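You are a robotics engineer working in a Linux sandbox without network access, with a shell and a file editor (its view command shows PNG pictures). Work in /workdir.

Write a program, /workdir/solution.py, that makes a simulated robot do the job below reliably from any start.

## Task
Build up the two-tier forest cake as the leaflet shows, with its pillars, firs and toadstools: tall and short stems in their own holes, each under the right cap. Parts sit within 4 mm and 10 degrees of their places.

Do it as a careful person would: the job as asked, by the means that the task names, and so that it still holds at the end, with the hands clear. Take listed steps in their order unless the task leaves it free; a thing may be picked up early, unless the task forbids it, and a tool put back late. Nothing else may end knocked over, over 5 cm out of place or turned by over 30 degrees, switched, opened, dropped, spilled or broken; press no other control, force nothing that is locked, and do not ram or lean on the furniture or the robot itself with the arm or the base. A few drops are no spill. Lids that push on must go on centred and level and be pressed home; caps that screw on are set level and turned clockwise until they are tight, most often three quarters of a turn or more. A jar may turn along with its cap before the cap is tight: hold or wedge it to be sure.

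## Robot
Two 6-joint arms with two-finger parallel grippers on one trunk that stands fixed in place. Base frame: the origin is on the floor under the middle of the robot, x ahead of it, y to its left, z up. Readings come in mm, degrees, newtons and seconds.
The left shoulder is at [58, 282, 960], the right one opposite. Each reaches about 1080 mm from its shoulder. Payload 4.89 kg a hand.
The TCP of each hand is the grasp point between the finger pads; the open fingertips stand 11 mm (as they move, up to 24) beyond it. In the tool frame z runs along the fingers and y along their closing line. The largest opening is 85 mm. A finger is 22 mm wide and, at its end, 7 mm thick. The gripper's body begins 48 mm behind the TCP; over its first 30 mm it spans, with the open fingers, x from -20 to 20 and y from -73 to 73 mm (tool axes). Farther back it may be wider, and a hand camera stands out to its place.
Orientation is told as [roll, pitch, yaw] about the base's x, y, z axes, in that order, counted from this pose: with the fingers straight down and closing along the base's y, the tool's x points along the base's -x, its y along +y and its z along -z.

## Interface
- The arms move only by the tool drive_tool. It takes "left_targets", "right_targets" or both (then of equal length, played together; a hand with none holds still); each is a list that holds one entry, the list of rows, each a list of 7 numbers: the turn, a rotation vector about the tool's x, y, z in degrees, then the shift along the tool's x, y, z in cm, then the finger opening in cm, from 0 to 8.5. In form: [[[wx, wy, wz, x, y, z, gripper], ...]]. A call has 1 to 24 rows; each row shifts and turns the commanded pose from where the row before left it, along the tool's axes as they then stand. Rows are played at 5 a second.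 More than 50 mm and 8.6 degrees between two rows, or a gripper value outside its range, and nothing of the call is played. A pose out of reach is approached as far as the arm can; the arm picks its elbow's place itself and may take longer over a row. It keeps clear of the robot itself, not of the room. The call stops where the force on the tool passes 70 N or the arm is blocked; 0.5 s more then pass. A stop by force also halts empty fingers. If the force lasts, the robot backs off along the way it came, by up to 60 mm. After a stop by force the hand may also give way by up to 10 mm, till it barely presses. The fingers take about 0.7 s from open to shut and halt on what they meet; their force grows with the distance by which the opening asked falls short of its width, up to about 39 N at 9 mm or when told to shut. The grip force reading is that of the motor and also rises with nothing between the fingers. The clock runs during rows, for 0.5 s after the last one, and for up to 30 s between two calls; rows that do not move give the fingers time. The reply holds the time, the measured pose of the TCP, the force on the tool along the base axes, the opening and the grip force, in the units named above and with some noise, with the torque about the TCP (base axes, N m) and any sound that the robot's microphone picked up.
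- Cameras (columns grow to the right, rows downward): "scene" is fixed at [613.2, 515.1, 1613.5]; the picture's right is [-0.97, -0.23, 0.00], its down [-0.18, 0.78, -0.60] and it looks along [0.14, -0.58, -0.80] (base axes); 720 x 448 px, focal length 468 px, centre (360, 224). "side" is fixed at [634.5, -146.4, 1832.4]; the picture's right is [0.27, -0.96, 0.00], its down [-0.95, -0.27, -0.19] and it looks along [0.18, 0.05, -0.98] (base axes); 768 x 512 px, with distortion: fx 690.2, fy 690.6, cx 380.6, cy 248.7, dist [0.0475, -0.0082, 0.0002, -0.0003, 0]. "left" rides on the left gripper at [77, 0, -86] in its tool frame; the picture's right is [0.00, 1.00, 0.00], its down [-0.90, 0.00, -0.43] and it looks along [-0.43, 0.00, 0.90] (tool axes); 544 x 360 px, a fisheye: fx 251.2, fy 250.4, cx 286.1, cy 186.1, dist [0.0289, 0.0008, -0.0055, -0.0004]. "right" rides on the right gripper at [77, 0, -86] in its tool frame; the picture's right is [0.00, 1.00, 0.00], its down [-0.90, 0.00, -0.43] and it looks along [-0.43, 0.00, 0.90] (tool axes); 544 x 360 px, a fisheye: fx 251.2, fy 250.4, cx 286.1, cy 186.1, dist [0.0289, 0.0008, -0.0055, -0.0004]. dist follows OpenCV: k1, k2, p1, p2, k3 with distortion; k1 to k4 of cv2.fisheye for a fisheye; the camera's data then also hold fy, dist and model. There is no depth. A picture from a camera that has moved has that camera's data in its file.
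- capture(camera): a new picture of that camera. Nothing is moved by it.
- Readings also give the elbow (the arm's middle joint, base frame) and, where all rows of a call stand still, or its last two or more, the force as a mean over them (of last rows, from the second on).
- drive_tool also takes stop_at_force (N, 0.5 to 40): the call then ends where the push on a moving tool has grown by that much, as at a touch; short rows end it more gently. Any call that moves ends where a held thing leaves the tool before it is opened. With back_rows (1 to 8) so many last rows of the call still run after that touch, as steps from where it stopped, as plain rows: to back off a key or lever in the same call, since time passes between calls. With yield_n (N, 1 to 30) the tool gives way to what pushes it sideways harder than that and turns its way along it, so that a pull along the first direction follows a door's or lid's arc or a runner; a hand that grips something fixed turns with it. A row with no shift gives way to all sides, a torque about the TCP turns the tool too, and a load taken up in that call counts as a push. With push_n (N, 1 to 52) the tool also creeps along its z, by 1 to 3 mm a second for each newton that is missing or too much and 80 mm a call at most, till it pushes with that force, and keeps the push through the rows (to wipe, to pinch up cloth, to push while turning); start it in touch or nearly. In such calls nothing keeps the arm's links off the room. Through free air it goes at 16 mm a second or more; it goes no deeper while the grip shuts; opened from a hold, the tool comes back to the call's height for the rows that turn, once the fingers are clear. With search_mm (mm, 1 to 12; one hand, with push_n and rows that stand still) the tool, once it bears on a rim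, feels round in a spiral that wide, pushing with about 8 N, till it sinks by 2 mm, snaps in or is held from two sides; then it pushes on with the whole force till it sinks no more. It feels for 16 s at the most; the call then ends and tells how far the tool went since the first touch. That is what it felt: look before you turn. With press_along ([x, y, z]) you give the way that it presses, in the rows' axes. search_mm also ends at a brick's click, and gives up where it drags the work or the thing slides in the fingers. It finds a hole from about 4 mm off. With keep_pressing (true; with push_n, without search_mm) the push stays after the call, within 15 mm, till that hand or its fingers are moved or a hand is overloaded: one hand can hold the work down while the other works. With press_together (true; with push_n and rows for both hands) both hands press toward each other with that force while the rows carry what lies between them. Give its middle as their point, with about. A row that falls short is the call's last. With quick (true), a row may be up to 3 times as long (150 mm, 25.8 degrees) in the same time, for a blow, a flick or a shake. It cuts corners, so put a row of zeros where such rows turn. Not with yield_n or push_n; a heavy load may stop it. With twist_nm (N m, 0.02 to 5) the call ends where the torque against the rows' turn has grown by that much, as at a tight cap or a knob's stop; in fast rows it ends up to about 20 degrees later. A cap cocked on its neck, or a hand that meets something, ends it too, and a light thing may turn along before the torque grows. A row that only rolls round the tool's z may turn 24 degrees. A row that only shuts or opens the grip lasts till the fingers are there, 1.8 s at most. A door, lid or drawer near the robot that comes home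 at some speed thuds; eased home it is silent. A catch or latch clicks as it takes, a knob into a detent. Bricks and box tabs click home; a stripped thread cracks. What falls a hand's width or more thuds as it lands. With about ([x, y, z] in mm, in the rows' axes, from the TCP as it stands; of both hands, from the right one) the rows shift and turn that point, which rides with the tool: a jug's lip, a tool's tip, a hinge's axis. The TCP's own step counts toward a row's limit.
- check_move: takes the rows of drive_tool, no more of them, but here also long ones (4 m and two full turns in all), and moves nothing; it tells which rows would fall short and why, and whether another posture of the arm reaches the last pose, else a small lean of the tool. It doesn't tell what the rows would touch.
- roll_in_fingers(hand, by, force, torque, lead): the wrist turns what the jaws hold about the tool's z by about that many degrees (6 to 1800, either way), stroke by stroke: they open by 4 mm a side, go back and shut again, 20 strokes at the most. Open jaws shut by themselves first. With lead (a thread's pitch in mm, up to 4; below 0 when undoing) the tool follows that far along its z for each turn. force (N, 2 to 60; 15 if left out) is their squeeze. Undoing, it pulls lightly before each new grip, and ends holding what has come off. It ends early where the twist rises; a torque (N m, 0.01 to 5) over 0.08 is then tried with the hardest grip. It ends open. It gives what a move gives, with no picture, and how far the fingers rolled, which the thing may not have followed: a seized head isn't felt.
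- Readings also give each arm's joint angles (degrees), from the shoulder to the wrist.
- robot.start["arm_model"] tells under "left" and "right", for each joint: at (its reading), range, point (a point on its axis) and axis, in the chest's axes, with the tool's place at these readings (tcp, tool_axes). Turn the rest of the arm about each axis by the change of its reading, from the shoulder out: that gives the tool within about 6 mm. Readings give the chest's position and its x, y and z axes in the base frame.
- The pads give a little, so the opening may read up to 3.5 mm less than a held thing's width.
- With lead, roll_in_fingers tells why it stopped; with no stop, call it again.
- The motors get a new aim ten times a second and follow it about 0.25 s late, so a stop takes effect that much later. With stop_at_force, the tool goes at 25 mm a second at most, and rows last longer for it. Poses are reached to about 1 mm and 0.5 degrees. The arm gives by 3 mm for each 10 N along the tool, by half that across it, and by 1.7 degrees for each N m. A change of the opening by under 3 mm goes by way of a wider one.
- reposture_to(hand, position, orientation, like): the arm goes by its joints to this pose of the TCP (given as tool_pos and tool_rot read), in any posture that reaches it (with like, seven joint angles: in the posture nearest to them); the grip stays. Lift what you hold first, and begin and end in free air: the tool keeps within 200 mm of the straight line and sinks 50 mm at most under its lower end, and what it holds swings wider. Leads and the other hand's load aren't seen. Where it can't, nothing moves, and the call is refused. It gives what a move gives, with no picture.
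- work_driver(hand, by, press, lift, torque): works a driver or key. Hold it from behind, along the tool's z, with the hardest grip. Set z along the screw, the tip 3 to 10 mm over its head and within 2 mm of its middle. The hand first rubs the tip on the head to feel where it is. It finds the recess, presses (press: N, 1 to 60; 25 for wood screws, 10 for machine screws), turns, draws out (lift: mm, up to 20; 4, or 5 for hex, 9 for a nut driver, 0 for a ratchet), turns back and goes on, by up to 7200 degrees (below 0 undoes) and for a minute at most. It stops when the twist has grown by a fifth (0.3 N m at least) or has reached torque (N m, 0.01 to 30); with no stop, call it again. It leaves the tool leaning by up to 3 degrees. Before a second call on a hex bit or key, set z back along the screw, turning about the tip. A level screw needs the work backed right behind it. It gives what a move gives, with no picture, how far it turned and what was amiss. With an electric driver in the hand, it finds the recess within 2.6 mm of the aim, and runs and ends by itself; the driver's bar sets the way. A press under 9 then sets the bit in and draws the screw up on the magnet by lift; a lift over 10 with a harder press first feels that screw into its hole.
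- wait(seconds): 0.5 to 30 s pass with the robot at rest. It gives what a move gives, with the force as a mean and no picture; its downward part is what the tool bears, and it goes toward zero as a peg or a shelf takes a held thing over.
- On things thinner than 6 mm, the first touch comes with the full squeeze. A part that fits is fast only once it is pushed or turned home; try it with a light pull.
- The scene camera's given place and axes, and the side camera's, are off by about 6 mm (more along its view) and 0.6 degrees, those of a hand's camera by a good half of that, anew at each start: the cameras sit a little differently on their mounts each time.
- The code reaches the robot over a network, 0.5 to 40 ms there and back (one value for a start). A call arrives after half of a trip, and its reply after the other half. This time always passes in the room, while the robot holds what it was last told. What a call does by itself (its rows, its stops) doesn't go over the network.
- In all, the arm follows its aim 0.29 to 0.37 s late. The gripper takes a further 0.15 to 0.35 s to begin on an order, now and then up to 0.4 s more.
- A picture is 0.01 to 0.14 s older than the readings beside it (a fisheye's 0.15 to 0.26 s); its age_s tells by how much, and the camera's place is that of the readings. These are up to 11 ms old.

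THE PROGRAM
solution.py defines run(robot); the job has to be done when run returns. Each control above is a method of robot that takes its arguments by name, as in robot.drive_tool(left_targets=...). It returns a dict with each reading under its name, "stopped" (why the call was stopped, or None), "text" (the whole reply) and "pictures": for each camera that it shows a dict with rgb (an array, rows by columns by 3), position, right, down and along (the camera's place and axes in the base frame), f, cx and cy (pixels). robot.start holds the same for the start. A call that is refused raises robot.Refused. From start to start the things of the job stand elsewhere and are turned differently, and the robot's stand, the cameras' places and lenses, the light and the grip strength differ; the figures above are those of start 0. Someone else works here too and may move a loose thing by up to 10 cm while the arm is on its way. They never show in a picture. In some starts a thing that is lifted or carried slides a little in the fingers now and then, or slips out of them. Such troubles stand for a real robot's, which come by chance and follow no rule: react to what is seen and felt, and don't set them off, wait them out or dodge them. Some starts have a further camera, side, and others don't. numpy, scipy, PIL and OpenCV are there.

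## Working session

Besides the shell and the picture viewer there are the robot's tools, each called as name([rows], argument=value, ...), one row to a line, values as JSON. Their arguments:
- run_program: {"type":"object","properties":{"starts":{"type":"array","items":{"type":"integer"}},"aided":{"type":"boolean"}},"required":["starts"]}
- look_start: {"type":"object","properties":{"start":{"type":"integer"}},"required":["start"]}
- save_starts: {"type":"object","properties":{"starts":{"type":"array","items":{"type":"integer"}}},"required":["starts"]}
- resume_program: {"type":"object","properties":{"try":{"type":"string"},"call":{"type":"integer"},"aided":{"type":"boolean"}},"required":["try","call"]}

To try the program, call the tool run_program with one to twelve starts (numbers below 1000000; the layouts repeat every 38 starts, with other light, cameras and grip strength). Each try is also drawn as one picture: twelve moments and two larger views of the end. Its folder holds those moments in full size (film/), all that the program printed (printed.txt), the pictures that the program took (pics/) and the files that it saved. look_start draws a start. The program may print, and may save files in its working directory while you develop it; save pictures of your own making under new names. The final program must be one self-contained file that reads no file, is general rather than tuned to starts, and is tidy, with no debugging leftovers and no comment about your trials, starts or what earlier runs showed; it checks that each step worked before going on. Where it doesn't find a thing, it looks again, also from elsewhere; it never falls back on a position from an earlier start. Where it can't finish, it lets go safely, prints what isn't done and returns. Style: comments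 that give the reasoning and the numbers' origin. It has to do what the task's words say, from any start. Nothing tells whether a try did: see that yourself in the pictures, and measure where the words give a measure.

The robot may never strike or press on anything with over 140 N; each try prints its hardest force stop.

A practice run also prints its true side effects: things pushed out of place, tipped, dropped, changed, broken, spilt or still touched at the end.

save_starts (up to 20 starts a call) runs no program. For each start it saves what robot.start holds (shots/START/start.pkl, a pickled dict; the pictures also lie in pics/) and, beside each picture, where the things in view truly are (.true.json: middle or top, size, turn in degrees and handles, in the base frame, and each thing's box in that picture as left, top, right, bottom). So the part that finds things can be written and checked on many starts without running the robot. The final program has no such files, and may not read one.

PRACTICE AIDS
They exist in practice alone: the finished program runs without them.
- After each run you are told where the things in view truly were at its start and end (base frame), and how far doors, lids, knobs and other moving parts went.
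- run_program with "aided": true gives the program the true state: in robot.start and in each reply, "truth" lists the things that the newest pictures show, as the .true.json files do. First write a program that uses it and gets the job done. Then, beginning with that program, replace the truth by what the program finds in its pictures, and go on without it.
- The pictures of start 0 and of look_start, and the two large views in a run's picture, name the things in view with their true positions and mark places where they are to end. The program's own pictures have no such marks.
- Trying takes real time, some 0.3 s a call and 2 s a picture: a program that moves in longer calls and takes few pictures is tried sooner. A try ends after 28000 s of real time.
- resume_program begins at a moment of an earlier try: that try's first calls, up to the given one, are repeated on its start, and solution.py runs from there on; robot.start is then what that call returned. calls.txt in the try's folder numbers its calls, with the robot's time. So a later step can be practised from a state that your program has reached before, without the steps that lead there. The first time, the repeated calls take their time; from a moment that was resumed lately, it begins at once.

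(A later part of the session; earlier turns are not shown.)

View /workdir/v/a.png

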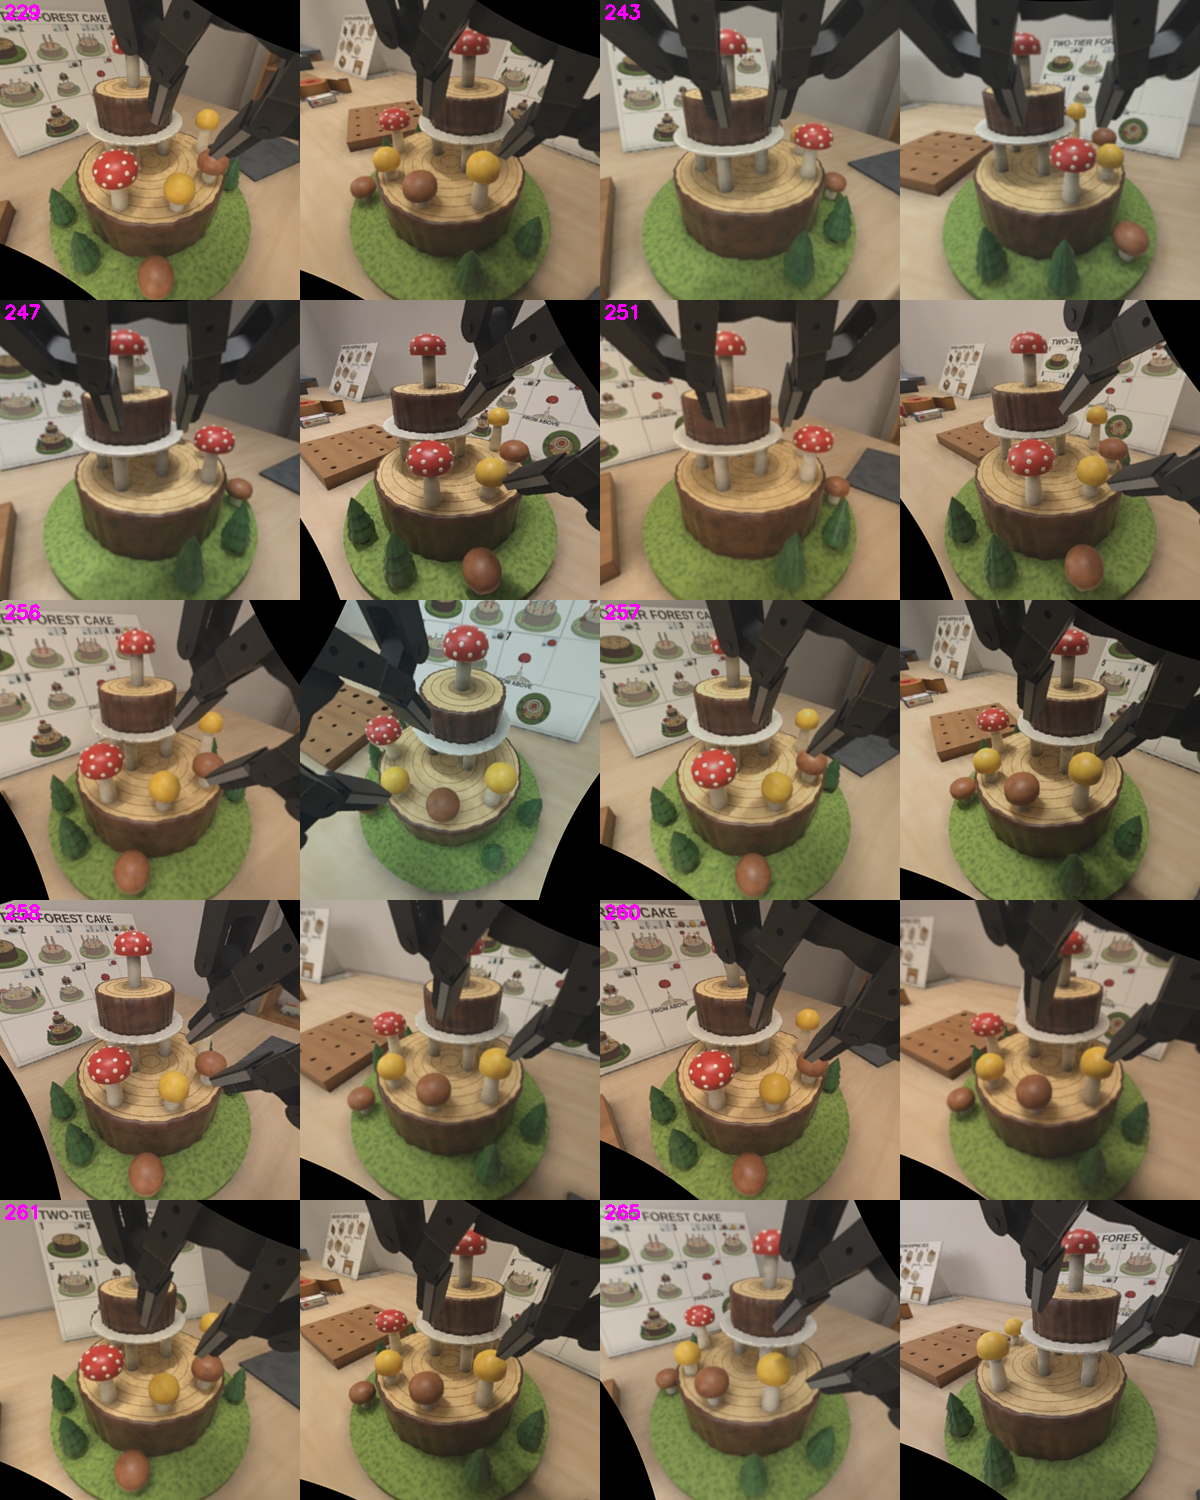

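```bash
cd /workdir && cat dev/build.sh && wc -l src/*.py && cat src/p1_base.py src/p2_arm.py
```

```text
#!/bin/bash
# build.sh [extra files...] : concatenates the source parts
cd /workdir
python3 - "$@" <<'P'
import sys,glob
parts=[open(f).read().strip('\n') for f in sorted(glob.glob('src/p[0-9]*.py'))+sys.argv[1:]]
open('solution.py','w').write('\n\n\n'.join(parts)+'\n')
P
python3 -c "import ast;ast.parse(open('solution.py').read())" && wc -l solution.py
   319 src/p1_base.py
   197 src/p2_arm.py
   224 src/p3_view.py
   299 src/p4_bench.py
   356 src/p5_find.py
   104 src/p6_plan.py
   648 src/p7_job.py
  2147 total
"""Builds the two-tier forest cake of the leaflet.

Both hand cameras are first calibrated on the holes of the cake.  Then every part goes the same way:
it is found, a grip is planned that has room at both ends of the trip, it is picked up, its seat in
the fingers is measured with both hand cameras, it is lowered into its place by touch, and it is
looked at there.  Lengths are in mm, angles in degrees, places in the robot's base frame.
"""
import collections
import functools
import itertools

import cv2
import numpy as np
from scipy.ndimage import gaussian_filter1d, grey_dilation, map_coordinates, maximum_filter1d
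from scipy.optimize import least_squares
from scipy.spatial import cKDTree
from scipy.spatial.transform import Rotation, Slerp

# ---------------------------------------------------------------------------------------------
# The kit.  Sizes were measured in rectified close-up pictures and by touch.
# ---------------------------------------------------------------------------------------------
UP = np.array([0.0, 0.0, 1.0])
TABLE = 740.0
BOARD_TOP, BOARD_RADIUS = TABLE + 15.8, 150.0
CAKE_TOP, CAKE_RADIUS = TABLE + 80.9, 102.0
RACK_TOP = TABLE + 28.0
TRAYS = {"rack": ((100.0, 100.0), RACK_TOP), "slate": ((95.0, 65.0), TABLE + 8.0)}     # half sizes, top
PEG = 12.0                  # length of the peg under a stem, a fir or the tier
PIN = 8.0                   # length of the pin on a stem, which a cap takes in
PILLAR_DEPTH = 63.0         # how far a pillar sinks into the cake
SMALL_HOLE, WIDE_HOLE = 4.6, 8.8    # radii
SQUARE = 28.0 * np.array([[1, 1, 0], [1, -1, 0], [-1, 1, 0], [-1, -1, 0.0]])      # of the pillars, and of the tier's pegs


def dome(radius, height):
    """Outline of a cap; all three kinds are this one shape, scaled."""
    return np.array([(0, 0.935), (0.1, 0.975), (0.3, 1), (0.47, 0.99), (0.67, 0.89), (0.89, 0.58), (0.96, 0.3), (1, 0.02)]) * (height, radius)


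# Every part is round: its outline as (height over its foot, radius).
PEG_OUTLINE = [(0, 2.0), (3.5, 3.8), (PEG, 3.9)]
OUTLINE = {kind: np.array(rows, float) for kind, rows in {
    "pillar": [(0, 7.8), (115, 7.8)],
    "short": PEG_OUTLINE + [(12.01, 7.3), (18, 7.7), (34, 6.2), (34.01, 4), (39, 4), (42, 2.2)],
    "tall": PEG_OUTLINE + [(12.01, 8.2), (17.5, 8.8), (57, 6.3), (57.01, 4), (62, 4), (65, 2.2)],
    "fir": PEG_OUTLINE + [(12.01, 6.5), (24.5, 6), (24.51, 14.4), (31.4, 14.5), (43.4, 10.3), (43.41, 12.4),
                          (58.3, 6.5), (58.31, 8.9), (78.7, 0.5)],
    "red": dome(20.8, 20.7),
    "yellow": dome(15.5, 22.0),
    "brown": dome(17.5, 20.3),
    "cake": [(0, BOARD_RADIUS), (BOARD_TOP - TABLE, BOARD_RADIUS), (BOARD_TOP - TABLE + 0.01, CAKE_RADIUS),
             (CAKE_TOP - TABLE, CAKE_RADIUS)],
    "tier": [(12.5, 62.8), (15.5, 62.8), (15.51, 48.3), (57.8, 47.7), (57.81, 7.8), (94, 7.8), (94.01, 4), (99, 4), (102, 2.2)],
    "peg": PEG_OUTLINE,     # under the tier
}.items()}
CAPS = ("red", "yellow", "brown")
RACK_KINDS, SLATE_KINDS = ("pillar", "tall", "short", "fir"), CAPS + ("tier",)


def polar(radius, angle, z):
    return np.array([radius * np.cos(np.radians(angle)), radius * np.sin(np.radians(angle)), z])


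class Seat:
    """The place of one part: its foot in the cake's frame, how deep it goes in, and the seats it rests on."""

    def __init__(self, kind, mouth, bases=()):
        self.kind, self.mouth, self.bases = kind, np.array(mouth, float), bases
        self.depth = PILLAR_DEPTH if kind == "pillar" else PIN if kind in CAPS else PEG
        self.foot = self.mouth - self.depth * UP

    def capped(self, colour):
        return Seat(colour, self.foot + OUTLINE[self.kind][-1, 0] * UP, [self])


# The leaflet's steps 2 to 7, with the places of its view from above (x to the right, y toward the
# pillars).  Within a step, a place that the others would wall in comes first.
PILLARS = [Seat("pillar", corner + [0, 30, CAKE_TOP]) for corner in SQUARE]
STEMS = [Seat("short", polar(128, 230, BOARD_TOP)),
         Seat("short", polar(81, 248, CAKE_TOP)), Seat("short", polar(81, 292, CAKE_TOP)),
         Seat("tall", polar(81, 204, CAKE_TOP)), Seat("tall", polar(81, 336, CAKE_TOP))]
FIRS = [Seat("fir", polar(128, angle, BOARD_TOP)) for angle in (162, 194, 322, 358)]
TIER = Seat("tier", [0, 30, PILLARS[0].foot[2] + OUTLINE["pillar"][-1, 0]], PILLARS)
STEPS = [PILLARS, STEMS, [stem.capped(colour) for stem, colour in zip(STEMS, ("brown", "yellow", "brown", "red", "yellow"))],
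         FIRS, [TIER], [TIER.capped("red")]]
SEATS = [seat for step in STEPS for seat in step]
STOCK = collections.Counter(seat.kind for seat in SEATS)
RACK_MOUTHS = np.array([(x, y, RACK_TOP) for x in (-75, -25, 25, 75) for y in (-75, -25, 25, 75)])


def hole_radius(kind):
    return WIDE_HOLE if kind == "pillar" else SMALL_HOLE


def rack_depth(kind):
    return 24.0 if kind == "pillar" else PEG


CAKE_HOLES = [(seat.mouth, hole_radius(seat.kind)) for seat in PILLARS + STEMS + FIRS]


class Trouble(Exception):
    """A step did not work out; the message says what was seen or felt."""


class Stuck(Exception):
    """The job cannot be finished."""


# ---------------------------------------------------------------------------------------------
# Geometry
# ---------------------------------------------------------------------------------------------
def norm(v):
    return np.linalg.norm(v, axis=-1)


def unit(v):
    return v / (norm(v)[..., None] + 1e-12)


def dot(a, b):
    return np.sum(a * b, axis=-1)


def turn(vector):
    """Matrix of a rotation vector (or of many)."""
    return Rotation.from_rotvec(np.array(vector, float), degrees=True).as_matrix()


def turn_vector(matrix):
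    return Rotation.from_matrix(matrix).as_rotvec(degrees=True)


def angle_between(a, b):
    return np.degrees(np.arctan2(norm(np.cross(a, b)), dot(a, b)))


def swing(a, b):
    """The least rotation that takes direction a to direction b."""
    return turn(unit(np.cross(a, b)) * angle_between(a, b))


def across(axis):
    """Two directions at right angles to an axis and to each other."""
    first = unit(np.cross(axis, UP if abs(axis[2]) < 0.9 else [1.0, 0.0, 0.0]))
    return first, np.cross(axis, first)


def heading(angle):
    angle = np.radians(angle)
    return np.stack([np.cos(angle), np.sin(angle), 0 * angle], -1)


def bearing(v):
    return np.degrees(np.arctan2(v[..., 1], v[..., 0]))


def wrap(angle, period=360.0):
    return (angle + period / 2) % period - period / 2


def tool_axes(roll, pitch, yaw):
    """The tool's axes (columns) for an orientation as the robot tells it."""
    angles = np.stack(np.broadcast_arrays(roll, pitch, yaw), -1).astype(float)
    return Rotation.from_euler("xyz", angles, degrees=True).as_matrix() @ np.diag([-1.0, 1.0, -1.0])


def combinations(*ranges):
    """Every combination of the ranges' values, as one flat array for each range."""
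    return [grid.ravel().astype(float) for grid in np.meshgrid(*ranges, indexing="ij")]


def on_table(pose, points):
    """Base-frame places of points of a flat-lying body whose pose is (x, y, yaw)."""
    return np.asarray(points, float) @ turn(UP * pose[2]).T + [pose[0], pose[1], 0.0]


def boxes_block(boxes, origin, axes, eye, points):
    """Which lines from an eye to points pass through boxes (x0, x1, y0, y1, z0, z1) of some frame."""
    start, way = (eye - origin) @ axes, (points - eye) @ axes + 1e-9
    crossings = (boxes.reshape(-1, 3, 2) - start[:, None]) / way[:, None, :, None]
    first, last = crossings.min(axis=3).max(axis=2), crossings.max(axis=3).min(axis=2)
    return np.any(np.maximum(first, 0.0) < np.minimum(last, 1.0), axis=1)


class Part:
    """A round part: the middle of its foot, and its axis from foot to top."""

    def __init__(self, kind, foot, axis=UP):
        self.kind, self.foot, self.axis = kind, np.array(foot, float), np.array(axis, float)
        self.outline = OUTLINE[kind]
        self.length = self.outline[-1, 0]
        self.score = 0.0    # how well the pictures bore this pose out, 0 to 1

    def at(self, height):
        return self.foot + np.multiply.outer(height, self.axis)

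    def radius(self, height):
        return np.interp(height, *self.outline.T, left=-1.0, right=-1.0)

    def moved(self, rotation, shift):
        return Part(self.kind, rotation @ self.foot + shift, rotation @ self.axis)

    def rings(self, spacing=4.0, count=12):
        """Rings of points all over the surface."""
        heights = np.union1d(self.outline[:, 0], np.arange(self.outline[0, 0], self.length, spacing))
        spokes = heading(np.arange(count) * 360.0 / count)[:, :2] @ np.array(across(self.axis))
        return self.at(heights)[:, None] + self.radius(heights)[:, None, None] * spokes

    def blocks(self, eye, points):
        """Which lines from an eye to points pass through the part.  Each stretch of the outline is a
        cone, inside which a quadratic in the line's parameter is negative."""
        start, way = eye - self.foot, points - eye
        height, rise = start @ self.axis, (way @ self.axis)[:, None] + 1e-9
        start, way = start - height * self.axis, way - rise * self.axis
        heights, radii = self.outline.T
        slope = np.diff(radii) / np.diff(heights)
        crossings = (heights - height) / rise
        first = np.maximum(np.minimum(crossings[:, :-1], crossings[:, 1:]), 0.0)
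        last = np.minimum(np.maximum(crossings[:, :-1], crossings[:, 1:]), 1.0)
        radius, growth = radii[:-1] + slope * (height - heights[:-1]), slope * rise
        a, b = dot(way, way)[:, None] - growth ** 2, (way @ start)[:, None] - radius * growth
        t = np.stack([first, last, np.clip(-b / (a + 1e-12), first, last)])
        return np.any(((a * t + 2 * b) * t + start @ start < radius ** 2) & (first < last), axis=(0, 2))

    def edges(self, eye, spacing=2.0):
        """Points on the edges that an eye sees of the part, and the edges' directions."""
        height = (eye - self.foot) @ self.axis
        toward = eye - self.at(height)
        front = unit(toward + 1e-6 * across(self.axis)[0])
        side = np.cross(self.axis, front)
        closed = np.vstack([[self.outline[0, 0], 0], self.outline, [self.length, 0]])
        runs = np.diff(closed, axis=0)
        lengths, slants = norm(runs), unit(runs)
        facing = slants[:, ::-1] * [-1, 1]      # each stretch's normal, along the axis and outward

        # On the flanks, where the surface runs along the line of sight.
        stretch = np.repeat(np.arange(len(runs)), np.round(lengths / spacing).astype(int))
        share = (np.arange(len(stretch)) - np.searchsorted(stretch, stretch) + 0.5) / np.bincount(stretch)[stretch]
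        flank = closed[stretch] + share[:, None] * runs[stretch]
        cosine = dot(flank - [height, 0], facing[stretch]) / (facing[stretch, 1] * norm(toward) + 1e-9)
        keep = np.tile(np.flatnonzero(abs(cosine) < 1), 2)
        flank_angle = np.arccos(cosine[keep]) * np.repeat([1, -1], len(keep) // 2)

        # On the rims: all round where they are sharp, else where only one of their faces is seen.
        counts = np.ceil(2 * np.pi * self.outline[:, 1] / spacing).astype(int)
        rim = np.repeat(np.arange(len(counts)), counts)
        rim_angle = 2 * np.pi * (np.arange(len(rim)) - np.searchsorted(rim, rim)) / counts[rim]
        sight = np.stack([height + 0 * rim, norm(toward) * np.cos(rim_angle)], -1) - self.outline[rim]
        lower, upper = facing[rim], facing[rim + 1]
        edge = (dot(lower, upper) < 0.7) | (dot(sight, lower) * dot(sight, upper) < 0)

        angle = np.r_[flank_angle, rim_angle[edge]][:, None]
        spokes = np.cos(angle) * front + np.sin(angle) * side
        points, normals = (v[:, :1] * self.axis + v[:, 1:] * spokes for v in (
            np.vstack([flank[keep], self.outline[rim[edge]]]), np.vstack([facing[stretch[keep]], unit(lower + upper)[edge]])))
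        directions = np.cross(self.axis, spokes)
        directions[:len(keep)] = np.cross(normals, directions)[:len(keep)]
        seen = ~self.blocks(eye, self.foot + points + 0.3 * normals)
        return self.foot + points[seen], directions[seen]

    def overlaps(self, other):
        mine, theirs = (np.linspace(part.outline[0, 0], part.length, 12) for part in (self, other))
        return np.any(norm(self.at(mine)[:, None] - other.at(theirs)) < 0.6 * (self.radius(mine)[:, None] + other.radius(theirs)))

    @property
    def middle(self):
        return self.at(self.length / 2)

    @property
    def lean(self):
        return angle_between(self.axis, UP)

    @property
    def upturned(self):
        """Whether it is a cap that lies on its dome; one that lies on its rim leans by about 90 degrees."""
        return self.kind in CAPS and self.lean > 103


class Tier(Part):
    """The small tier once its pegs are known.  A side of their square runs along spoke."""

    def __init__(self, foot, axis, spoke):
        super().__init__("tier", foot, axis)
        self.spoke = unit(spoke - dot(spoke, axis) * axis)

    def moved(self, rotation, shift):
        return Tier(rotation @ self.foot + shift, rotation @ self.axis, rotation @ self.spoke)

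    def edges(self, eye, spacing=6.0):
        """The pegs' edges get many more points than their length, since only they show the turn."""
        feet = self.foot + SQUARE[:, :2] @ [self.spoke, np.cross(self.axis, self.spoke)]
        points, directions = map(np.vstack, zip(*[Part("peg", foot, self.axis).edges(eye, 0.8) for foot in feet]))
        seen = ~self.blocks(eye, points - 0.3 * self.axis)
        return [np.vstack(pair) for pair in zip(super().edges(eye, spacing), (points[seen], directions[seen]))]


class Tray:
    """The rack or the slate: a flat box on the table."""

    def __init__(self, kind, pose):
        self.kind, self.pose = kind, np.array(pose, float)
        self.half, self.top = TRAYS[kind]
        self.middle, self.axis = np.array([*self.pose[:2], self.top]), UP
        self.score = 0.0

    def moved(self, rotation, shift):
        return Tray(self.kind, [*(rotation @ self.middle + shift)[:2], self.pose[2] + bearing(rotation[:, 0])])

    def blocks(self, eye, points):
        box = np.r_[np.outer(self.half, [-1, 1]).ravel(), TABLE - self.top, -0.5]
        return boxes_block(box, self.middle, turn(UP * self.pose[2]), eye, points)

    def edges(self, eye, spacing=6.0):
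        """Points on the rim of its top, and the rim's direction."""
        corners = on_table(self.pose, [[x * self.half[0], y * self.half[1], self.top]
                                       for x, y in ((1, 1), (-1, 1), (-1, -1), (1, -1), (1, 1))])
        sides = [np.linspace(a, b, int(norm(b - a) / spacing)) for a, b in zip(corners, corners[1:])]
        return np.vstack([side[1:-1] for side in sides]), unit(np.vstack([side[2:] - side[1:-1] for side in sides]))
# ---------------------------------------------------------------------------------------------
# The arms
# ---------------------------------------------------------------------------------------------
FULL_OPENING = 85.0
PAD_HALF = 11.0
CAMERA = np.array([77.0, 0.0, -86.0])   # in the tool frame
CAMERA_AXES = turn([0.0, -25.6, 0.0]) @ turn([0.0, 0.0, 90.0])     # its right, down and along
LINK_RADIUS = 50.0
HOUSING = 200.0     # how far the elbow's housing stands out toward the robot's middle


def fingertip(opening):
    """How far the fingertips stand beyond the TCP: they swing on links of 57 mm."""
    return 24.3 - 57.0 + np.sqrt(57.0 ** 2 - (opening / 2 - 5.0) ** 2)


def hand_boxes(opening):
    """The hand as boxes (x0, x1, y0, y1, z0, z1) in the tool frame, from its outline as the other
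    hand's camera sees it.  The first four are the fingers."""
    tip, inner = fingertip(opening), opening / 2
    finger = [(11, inner, inner + 7, tip - 9, tip), (11, inner, inner + 14, tip - 42, tip - 9),
              (14, inner, inner + 32, tip - 56, tip - 42), (19, inner - 4, min(inner + 44, 76), tip - 75, tip - 56)]
    boxes = [(-x, x, *sorted((side * y0, side * y1)), z0, z1) for x, y0, y1, z0, z1 in finger for side in (1, -1)]
    return np.array(boxes + [(-20, 20, -74, 74, -100, min(tip - 75, -50)),   # palm and knuckles
                             (-38, 38, -38, 38, -200, -100),                 # body
                             (38, 101, -17, 17, -125, -84),                  # camera and its bracket
                             (-55, -33, -18, 18, -130, -84)], float)         # box on the body's back


IN_SIGHT = 9        # so many of those boxes lie ahead of the hand's own camera


def box_points(box, spacing):
    """Points on a box's faces."""
    ranges = [np.linspace(low, high, int(np.ceil((high - low) / spacing)) + 1) for low, high in box.reshape(3, 2)]
    points = np.stack(combinations(*ranges), -1)
    return points[np.any((points == box[::2]) | (points == box[1::2]), axis=1)]


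@functools.lru_cache(maxsize=None)
def hand_points(opening):
    """Points on the fingers (which may come close to a surface below them), and on the rest."""
    boxes = hand_boxes(opening)
    return (np.vstack([box_points(box, 7.5) for box in boxes[:4]]),
            np.vstack([box_points(box, 20.0 if k == 9 else 13.0) for k, box in enumerate(boxes[4:], 4)]))


class Arm:
    """One arm: its kinematics, its newest readings and its plain moves."""

    def __init__(self, robot, side, both):
        self.robot, self.side, self.both = robot, side, both
        self.sign = 1.0 if side == "left" else -1.0
        model = robot.start["arm_model"][side]
        point, axis = np.array(model["point"]), np.array(model["axis"])
        self.base = point[0] + robot.start["chest position"]
        self.limits = np.delete(np.array(model["range"], float), 2, axis=0)    # the third entry is no joint
        self.limits[4, 0] = 8.0     # at 0 the wrist's first and last axes line up, and it may flip over

        def in_plane(a, b):
            return norm(np.cross(a - b, axis[1]))

        self.upper, self.fore = in_plane(point[3], point[1]), in_plane(point[4], point[3])
        self.offset = abs(dot(point[5] - point[0], axis[1]))
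        self.wrist = abs(dot(point[6] - point[5], axis[5]))
        self.hand = abs(dot(model["tcp"] - point[5], axis[6]))
        self.mount = np.zeros(6)    # the camera's shift and turn from its given place, in its own axes
        self.tint = None            # the table's colour as the camera shows it
        self.setbacks = collections.Counter()   # how often each style of grip has come to nothing
        self.held = None            # the part in the fingers, in the tool frame
        self.origin = None          # where that was taken from
        self.taken = None           # and in which tool pose
        self.read(robot.start)
        self.grip = min(self.opening, FULL_OPENING)

    def read(self, reply):
        self.p = np.array(reply[self.side + "_tool_pos"], float)
        self.R = tool_axes(*reply[self.side + "_tool_rot"])
        self.force = np.array(reply[self.side + "_force"], float)
        self.opening = reply[self.side + "_opening"]

    def joints(self, p, R):
        """Joint angles for tool poses (elbow up, as the arm stands), and the degrees that are left
        to the nearest joint's end; these are negative for a pose out of reach."""
        z = R[..., 2]
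        wrist = p - self.hand * z - self.base
        swivel = bearing(wrist) + self.sign * np.degrees(np.arcsin(np.minimum(self.offset / norm(wrist[..., :2]), 1)))
        ahead, sideways = heading(swivel), heading(swivel + 90)
        link = unit(np.cross(z, sideways))
        end = wrist - self.wrist * link
        out, height = dot(end, ahead), end[..., 2]
        cosine = (out ** 2 + height ** 2 - self.upper ** 2 - self.fore ** 2) / (2 * self.upper * self.fore)
        bend = np.arccos(np.clip(cosine, -1, 1))
        lift = np.arctan2(out, height) - np.arctan2(self.fore * np.sin(bend), self.upper + self.fore * np.cos(bend))
        pitch = lift + bend + np.pi / 2 - np.arctan2(dot(link, ahead), link[..., 2])
        lean = np.pi / 2 + self.sign * np.arcsin(np.clip(dot(z, sideways), -1, 1))
        roll = -self.sign * np.arctan2(dot(np.cross(-link, R[..., 0]), z), dot(-link, R[..., 0]))
        q = np.stack([-self.sign * swivel, *np.degrees([lift, bend, pitch, lean, roll])], -1)
        q = self.limits.mean(axis=1) + wrap(q - self.limits.mean(axis=1))
        slack = np.minimum(q - self.limits[:, 0], self.limits[:, 1] - q)
        # A nearly straight elbow gains hardly any reach, so its last degrees count for little.
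        slack[..., 2] -= 10.0
        # The elbow's housing meets the robot's mast 128 mm from its middle, and comes about 3.5 mm
        # nearer for each degree.
        housing = self.base + self.upper * np.sin(lift)[..., None] * ahead - self.sign * HOUSING * sideways
        return q, np.minimum(slack.min(axis=-1), (norm(housing[..., :2]) - 140.0) / 3.5)

    def chain(self, q):
        """For joint angles: the TCP, the tool's axes, and the middles of a row of balls that covers the
        arm's links.  Each link's housing begins a little before its corner."""
        swivel = -self.sign * q[..., 0]
        ahead, sideways = heading(swivel), heading(swivel + 90)

        def direction(angle):
            angle = np.radians(angle)[..., None]
            return np.sin(angle) * ahead + np.cos(angle) * UP

        elbow = self.base + self.upper * direction(q[..., 1])
        end = elbow + self.fore * direction(q[..., 1] + q[..., 2])
        slant = q[..., 1] + q[..., 2] - q[..., 3] + 90
        link = direction(slant)
        inner = end - self.sign * self.offset * sideways
        wrist = inner + self.wrist * link
        lean, roll = np.radians(q[..., 4:5] - 90), -self.sign * np.radians(q[..., 5:6])
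        z = np.cos(lean) * direction(slant + 90) + self.sign * np.sin(lean) * sideways
        x = -np.cos(roll) * link - np.sin(roll) * np.cross(z, link)
        p = wrist + self.hand * z
        corners = [elbow - self.sign * (HOUSING - 70) * sideways, elbow, end, inner, wrist, p - 200 * z]
        links = [np.linspace(a - 25 * unit(b - a), b, count) for a, b, count in zip(corners, corners[1:], (4, 15, 5, 4, 4))]
        return p, np.stack([x, np.cross(z, x), z], -1), np.moveaxis(np.concatenate(links), 0, -2)

    def body(self, p, R, opening):
        """For tool poses: points on the fingers, points on the rest of the hand, and the links' balls."""
        fingers, rest = (points @ np.swapaxes(R, -1, -2) + p[..., None, :] for points in hand_points(round(opening)))
        return fingers, rest, self.chain(self.joints(p, R)[0])[2]

    def cloud(self, p, R):
        """The same as points all over the hand and what it holds, and the links' balls."""
        *points, balls = self.body(p, R, self.opening)
        if self.held:
            points.append(self.held.rings(8.0, 8).reshape(-1, 3) @ np.swapaxes(R, -1, -2) + p[..., None, :])
        return np.concatenate(points, axis=-2), balls

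    def load(self):
        """The held part, in the base frame."""
        return self.held.moved(self.R, self.p)

    def hold(self, part):
        self.held = part.moved(self.R.T, -self.R.T @ self.p)

    def follow(self, poses, rest=0, **options):
        """Plays tool poses, one row each, then rows that stand still.  Rows are steps, and they are
        counted from the measured pose, so that no error adds up.  Returns why it stopped, or None."""
        rows, p, R = [], self.p, self.R
        for goal, axes in poses:
            rows.append([*turn_vector(R.T @ axes), *(R.T @ (goal - p) / 10), self.grip / 10])
            p, R = goal, axes
        rows = np.array(rows + [[0, 0, 0, 0, 0, 0, self.grip / 10]] * rest).tolist()
        for first in range(0, len(rows), 24):
            try:
                reply = self.robot.drive_tool(**{self.side + "_targets": [rows[first:first + 24]]}, **options)
            except self.robot.Refused as refusal:
                raise Trouble(f"a move was refused: {refusal}") from refusal
            for arm in self.both:
                arm.read(reply)
            if reply["stopped"]:
                return reply["stopped"]
        return None

    def move(self, p, R=None, step=40.0, rest=0, **options):
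        """Moves in a straight line."""
        R = self.R if R is None else R
        spin = turn_vector(R @ self.R.T)
        count = int(max(norm(p - self.p) / step, norm(spin) / 7.5)) + 1
        return self.follow([(self.p + (p - self.p) * t, turn(spin * t) @ self.R)
                            for t in np.arange(1, count + 1) / count], rest, **options)

    def settle(self, p, R, within=0.45, tries=4):
        """The joints stick by about a millimetre: asks for the rest of the way till the pose is met."""
        for _ in range(tries):
            if norm(p - self.p) < within and norm(turn_vector(R @ self.R.T)) < 0.3:
                break
            self.move(p, R)

        """Opens or shuts; the fingers begin up to 0.75 s late and need up to 0.7 s."""
        self.grip = float(np.clip(opening, 0.0, FULL_OPENING))
        self.follow([], rest=4)

    def look(self):
        """A picture from this hand.  It is up to 0.26 s old, so the arm first stands still."""
        self.follow([], rest=1)
        view = View(self.robot.capture(camera=self.side)["pictures"][self.side], self.mount, self.tint)
        view.hide_hand(self)
        return view
```

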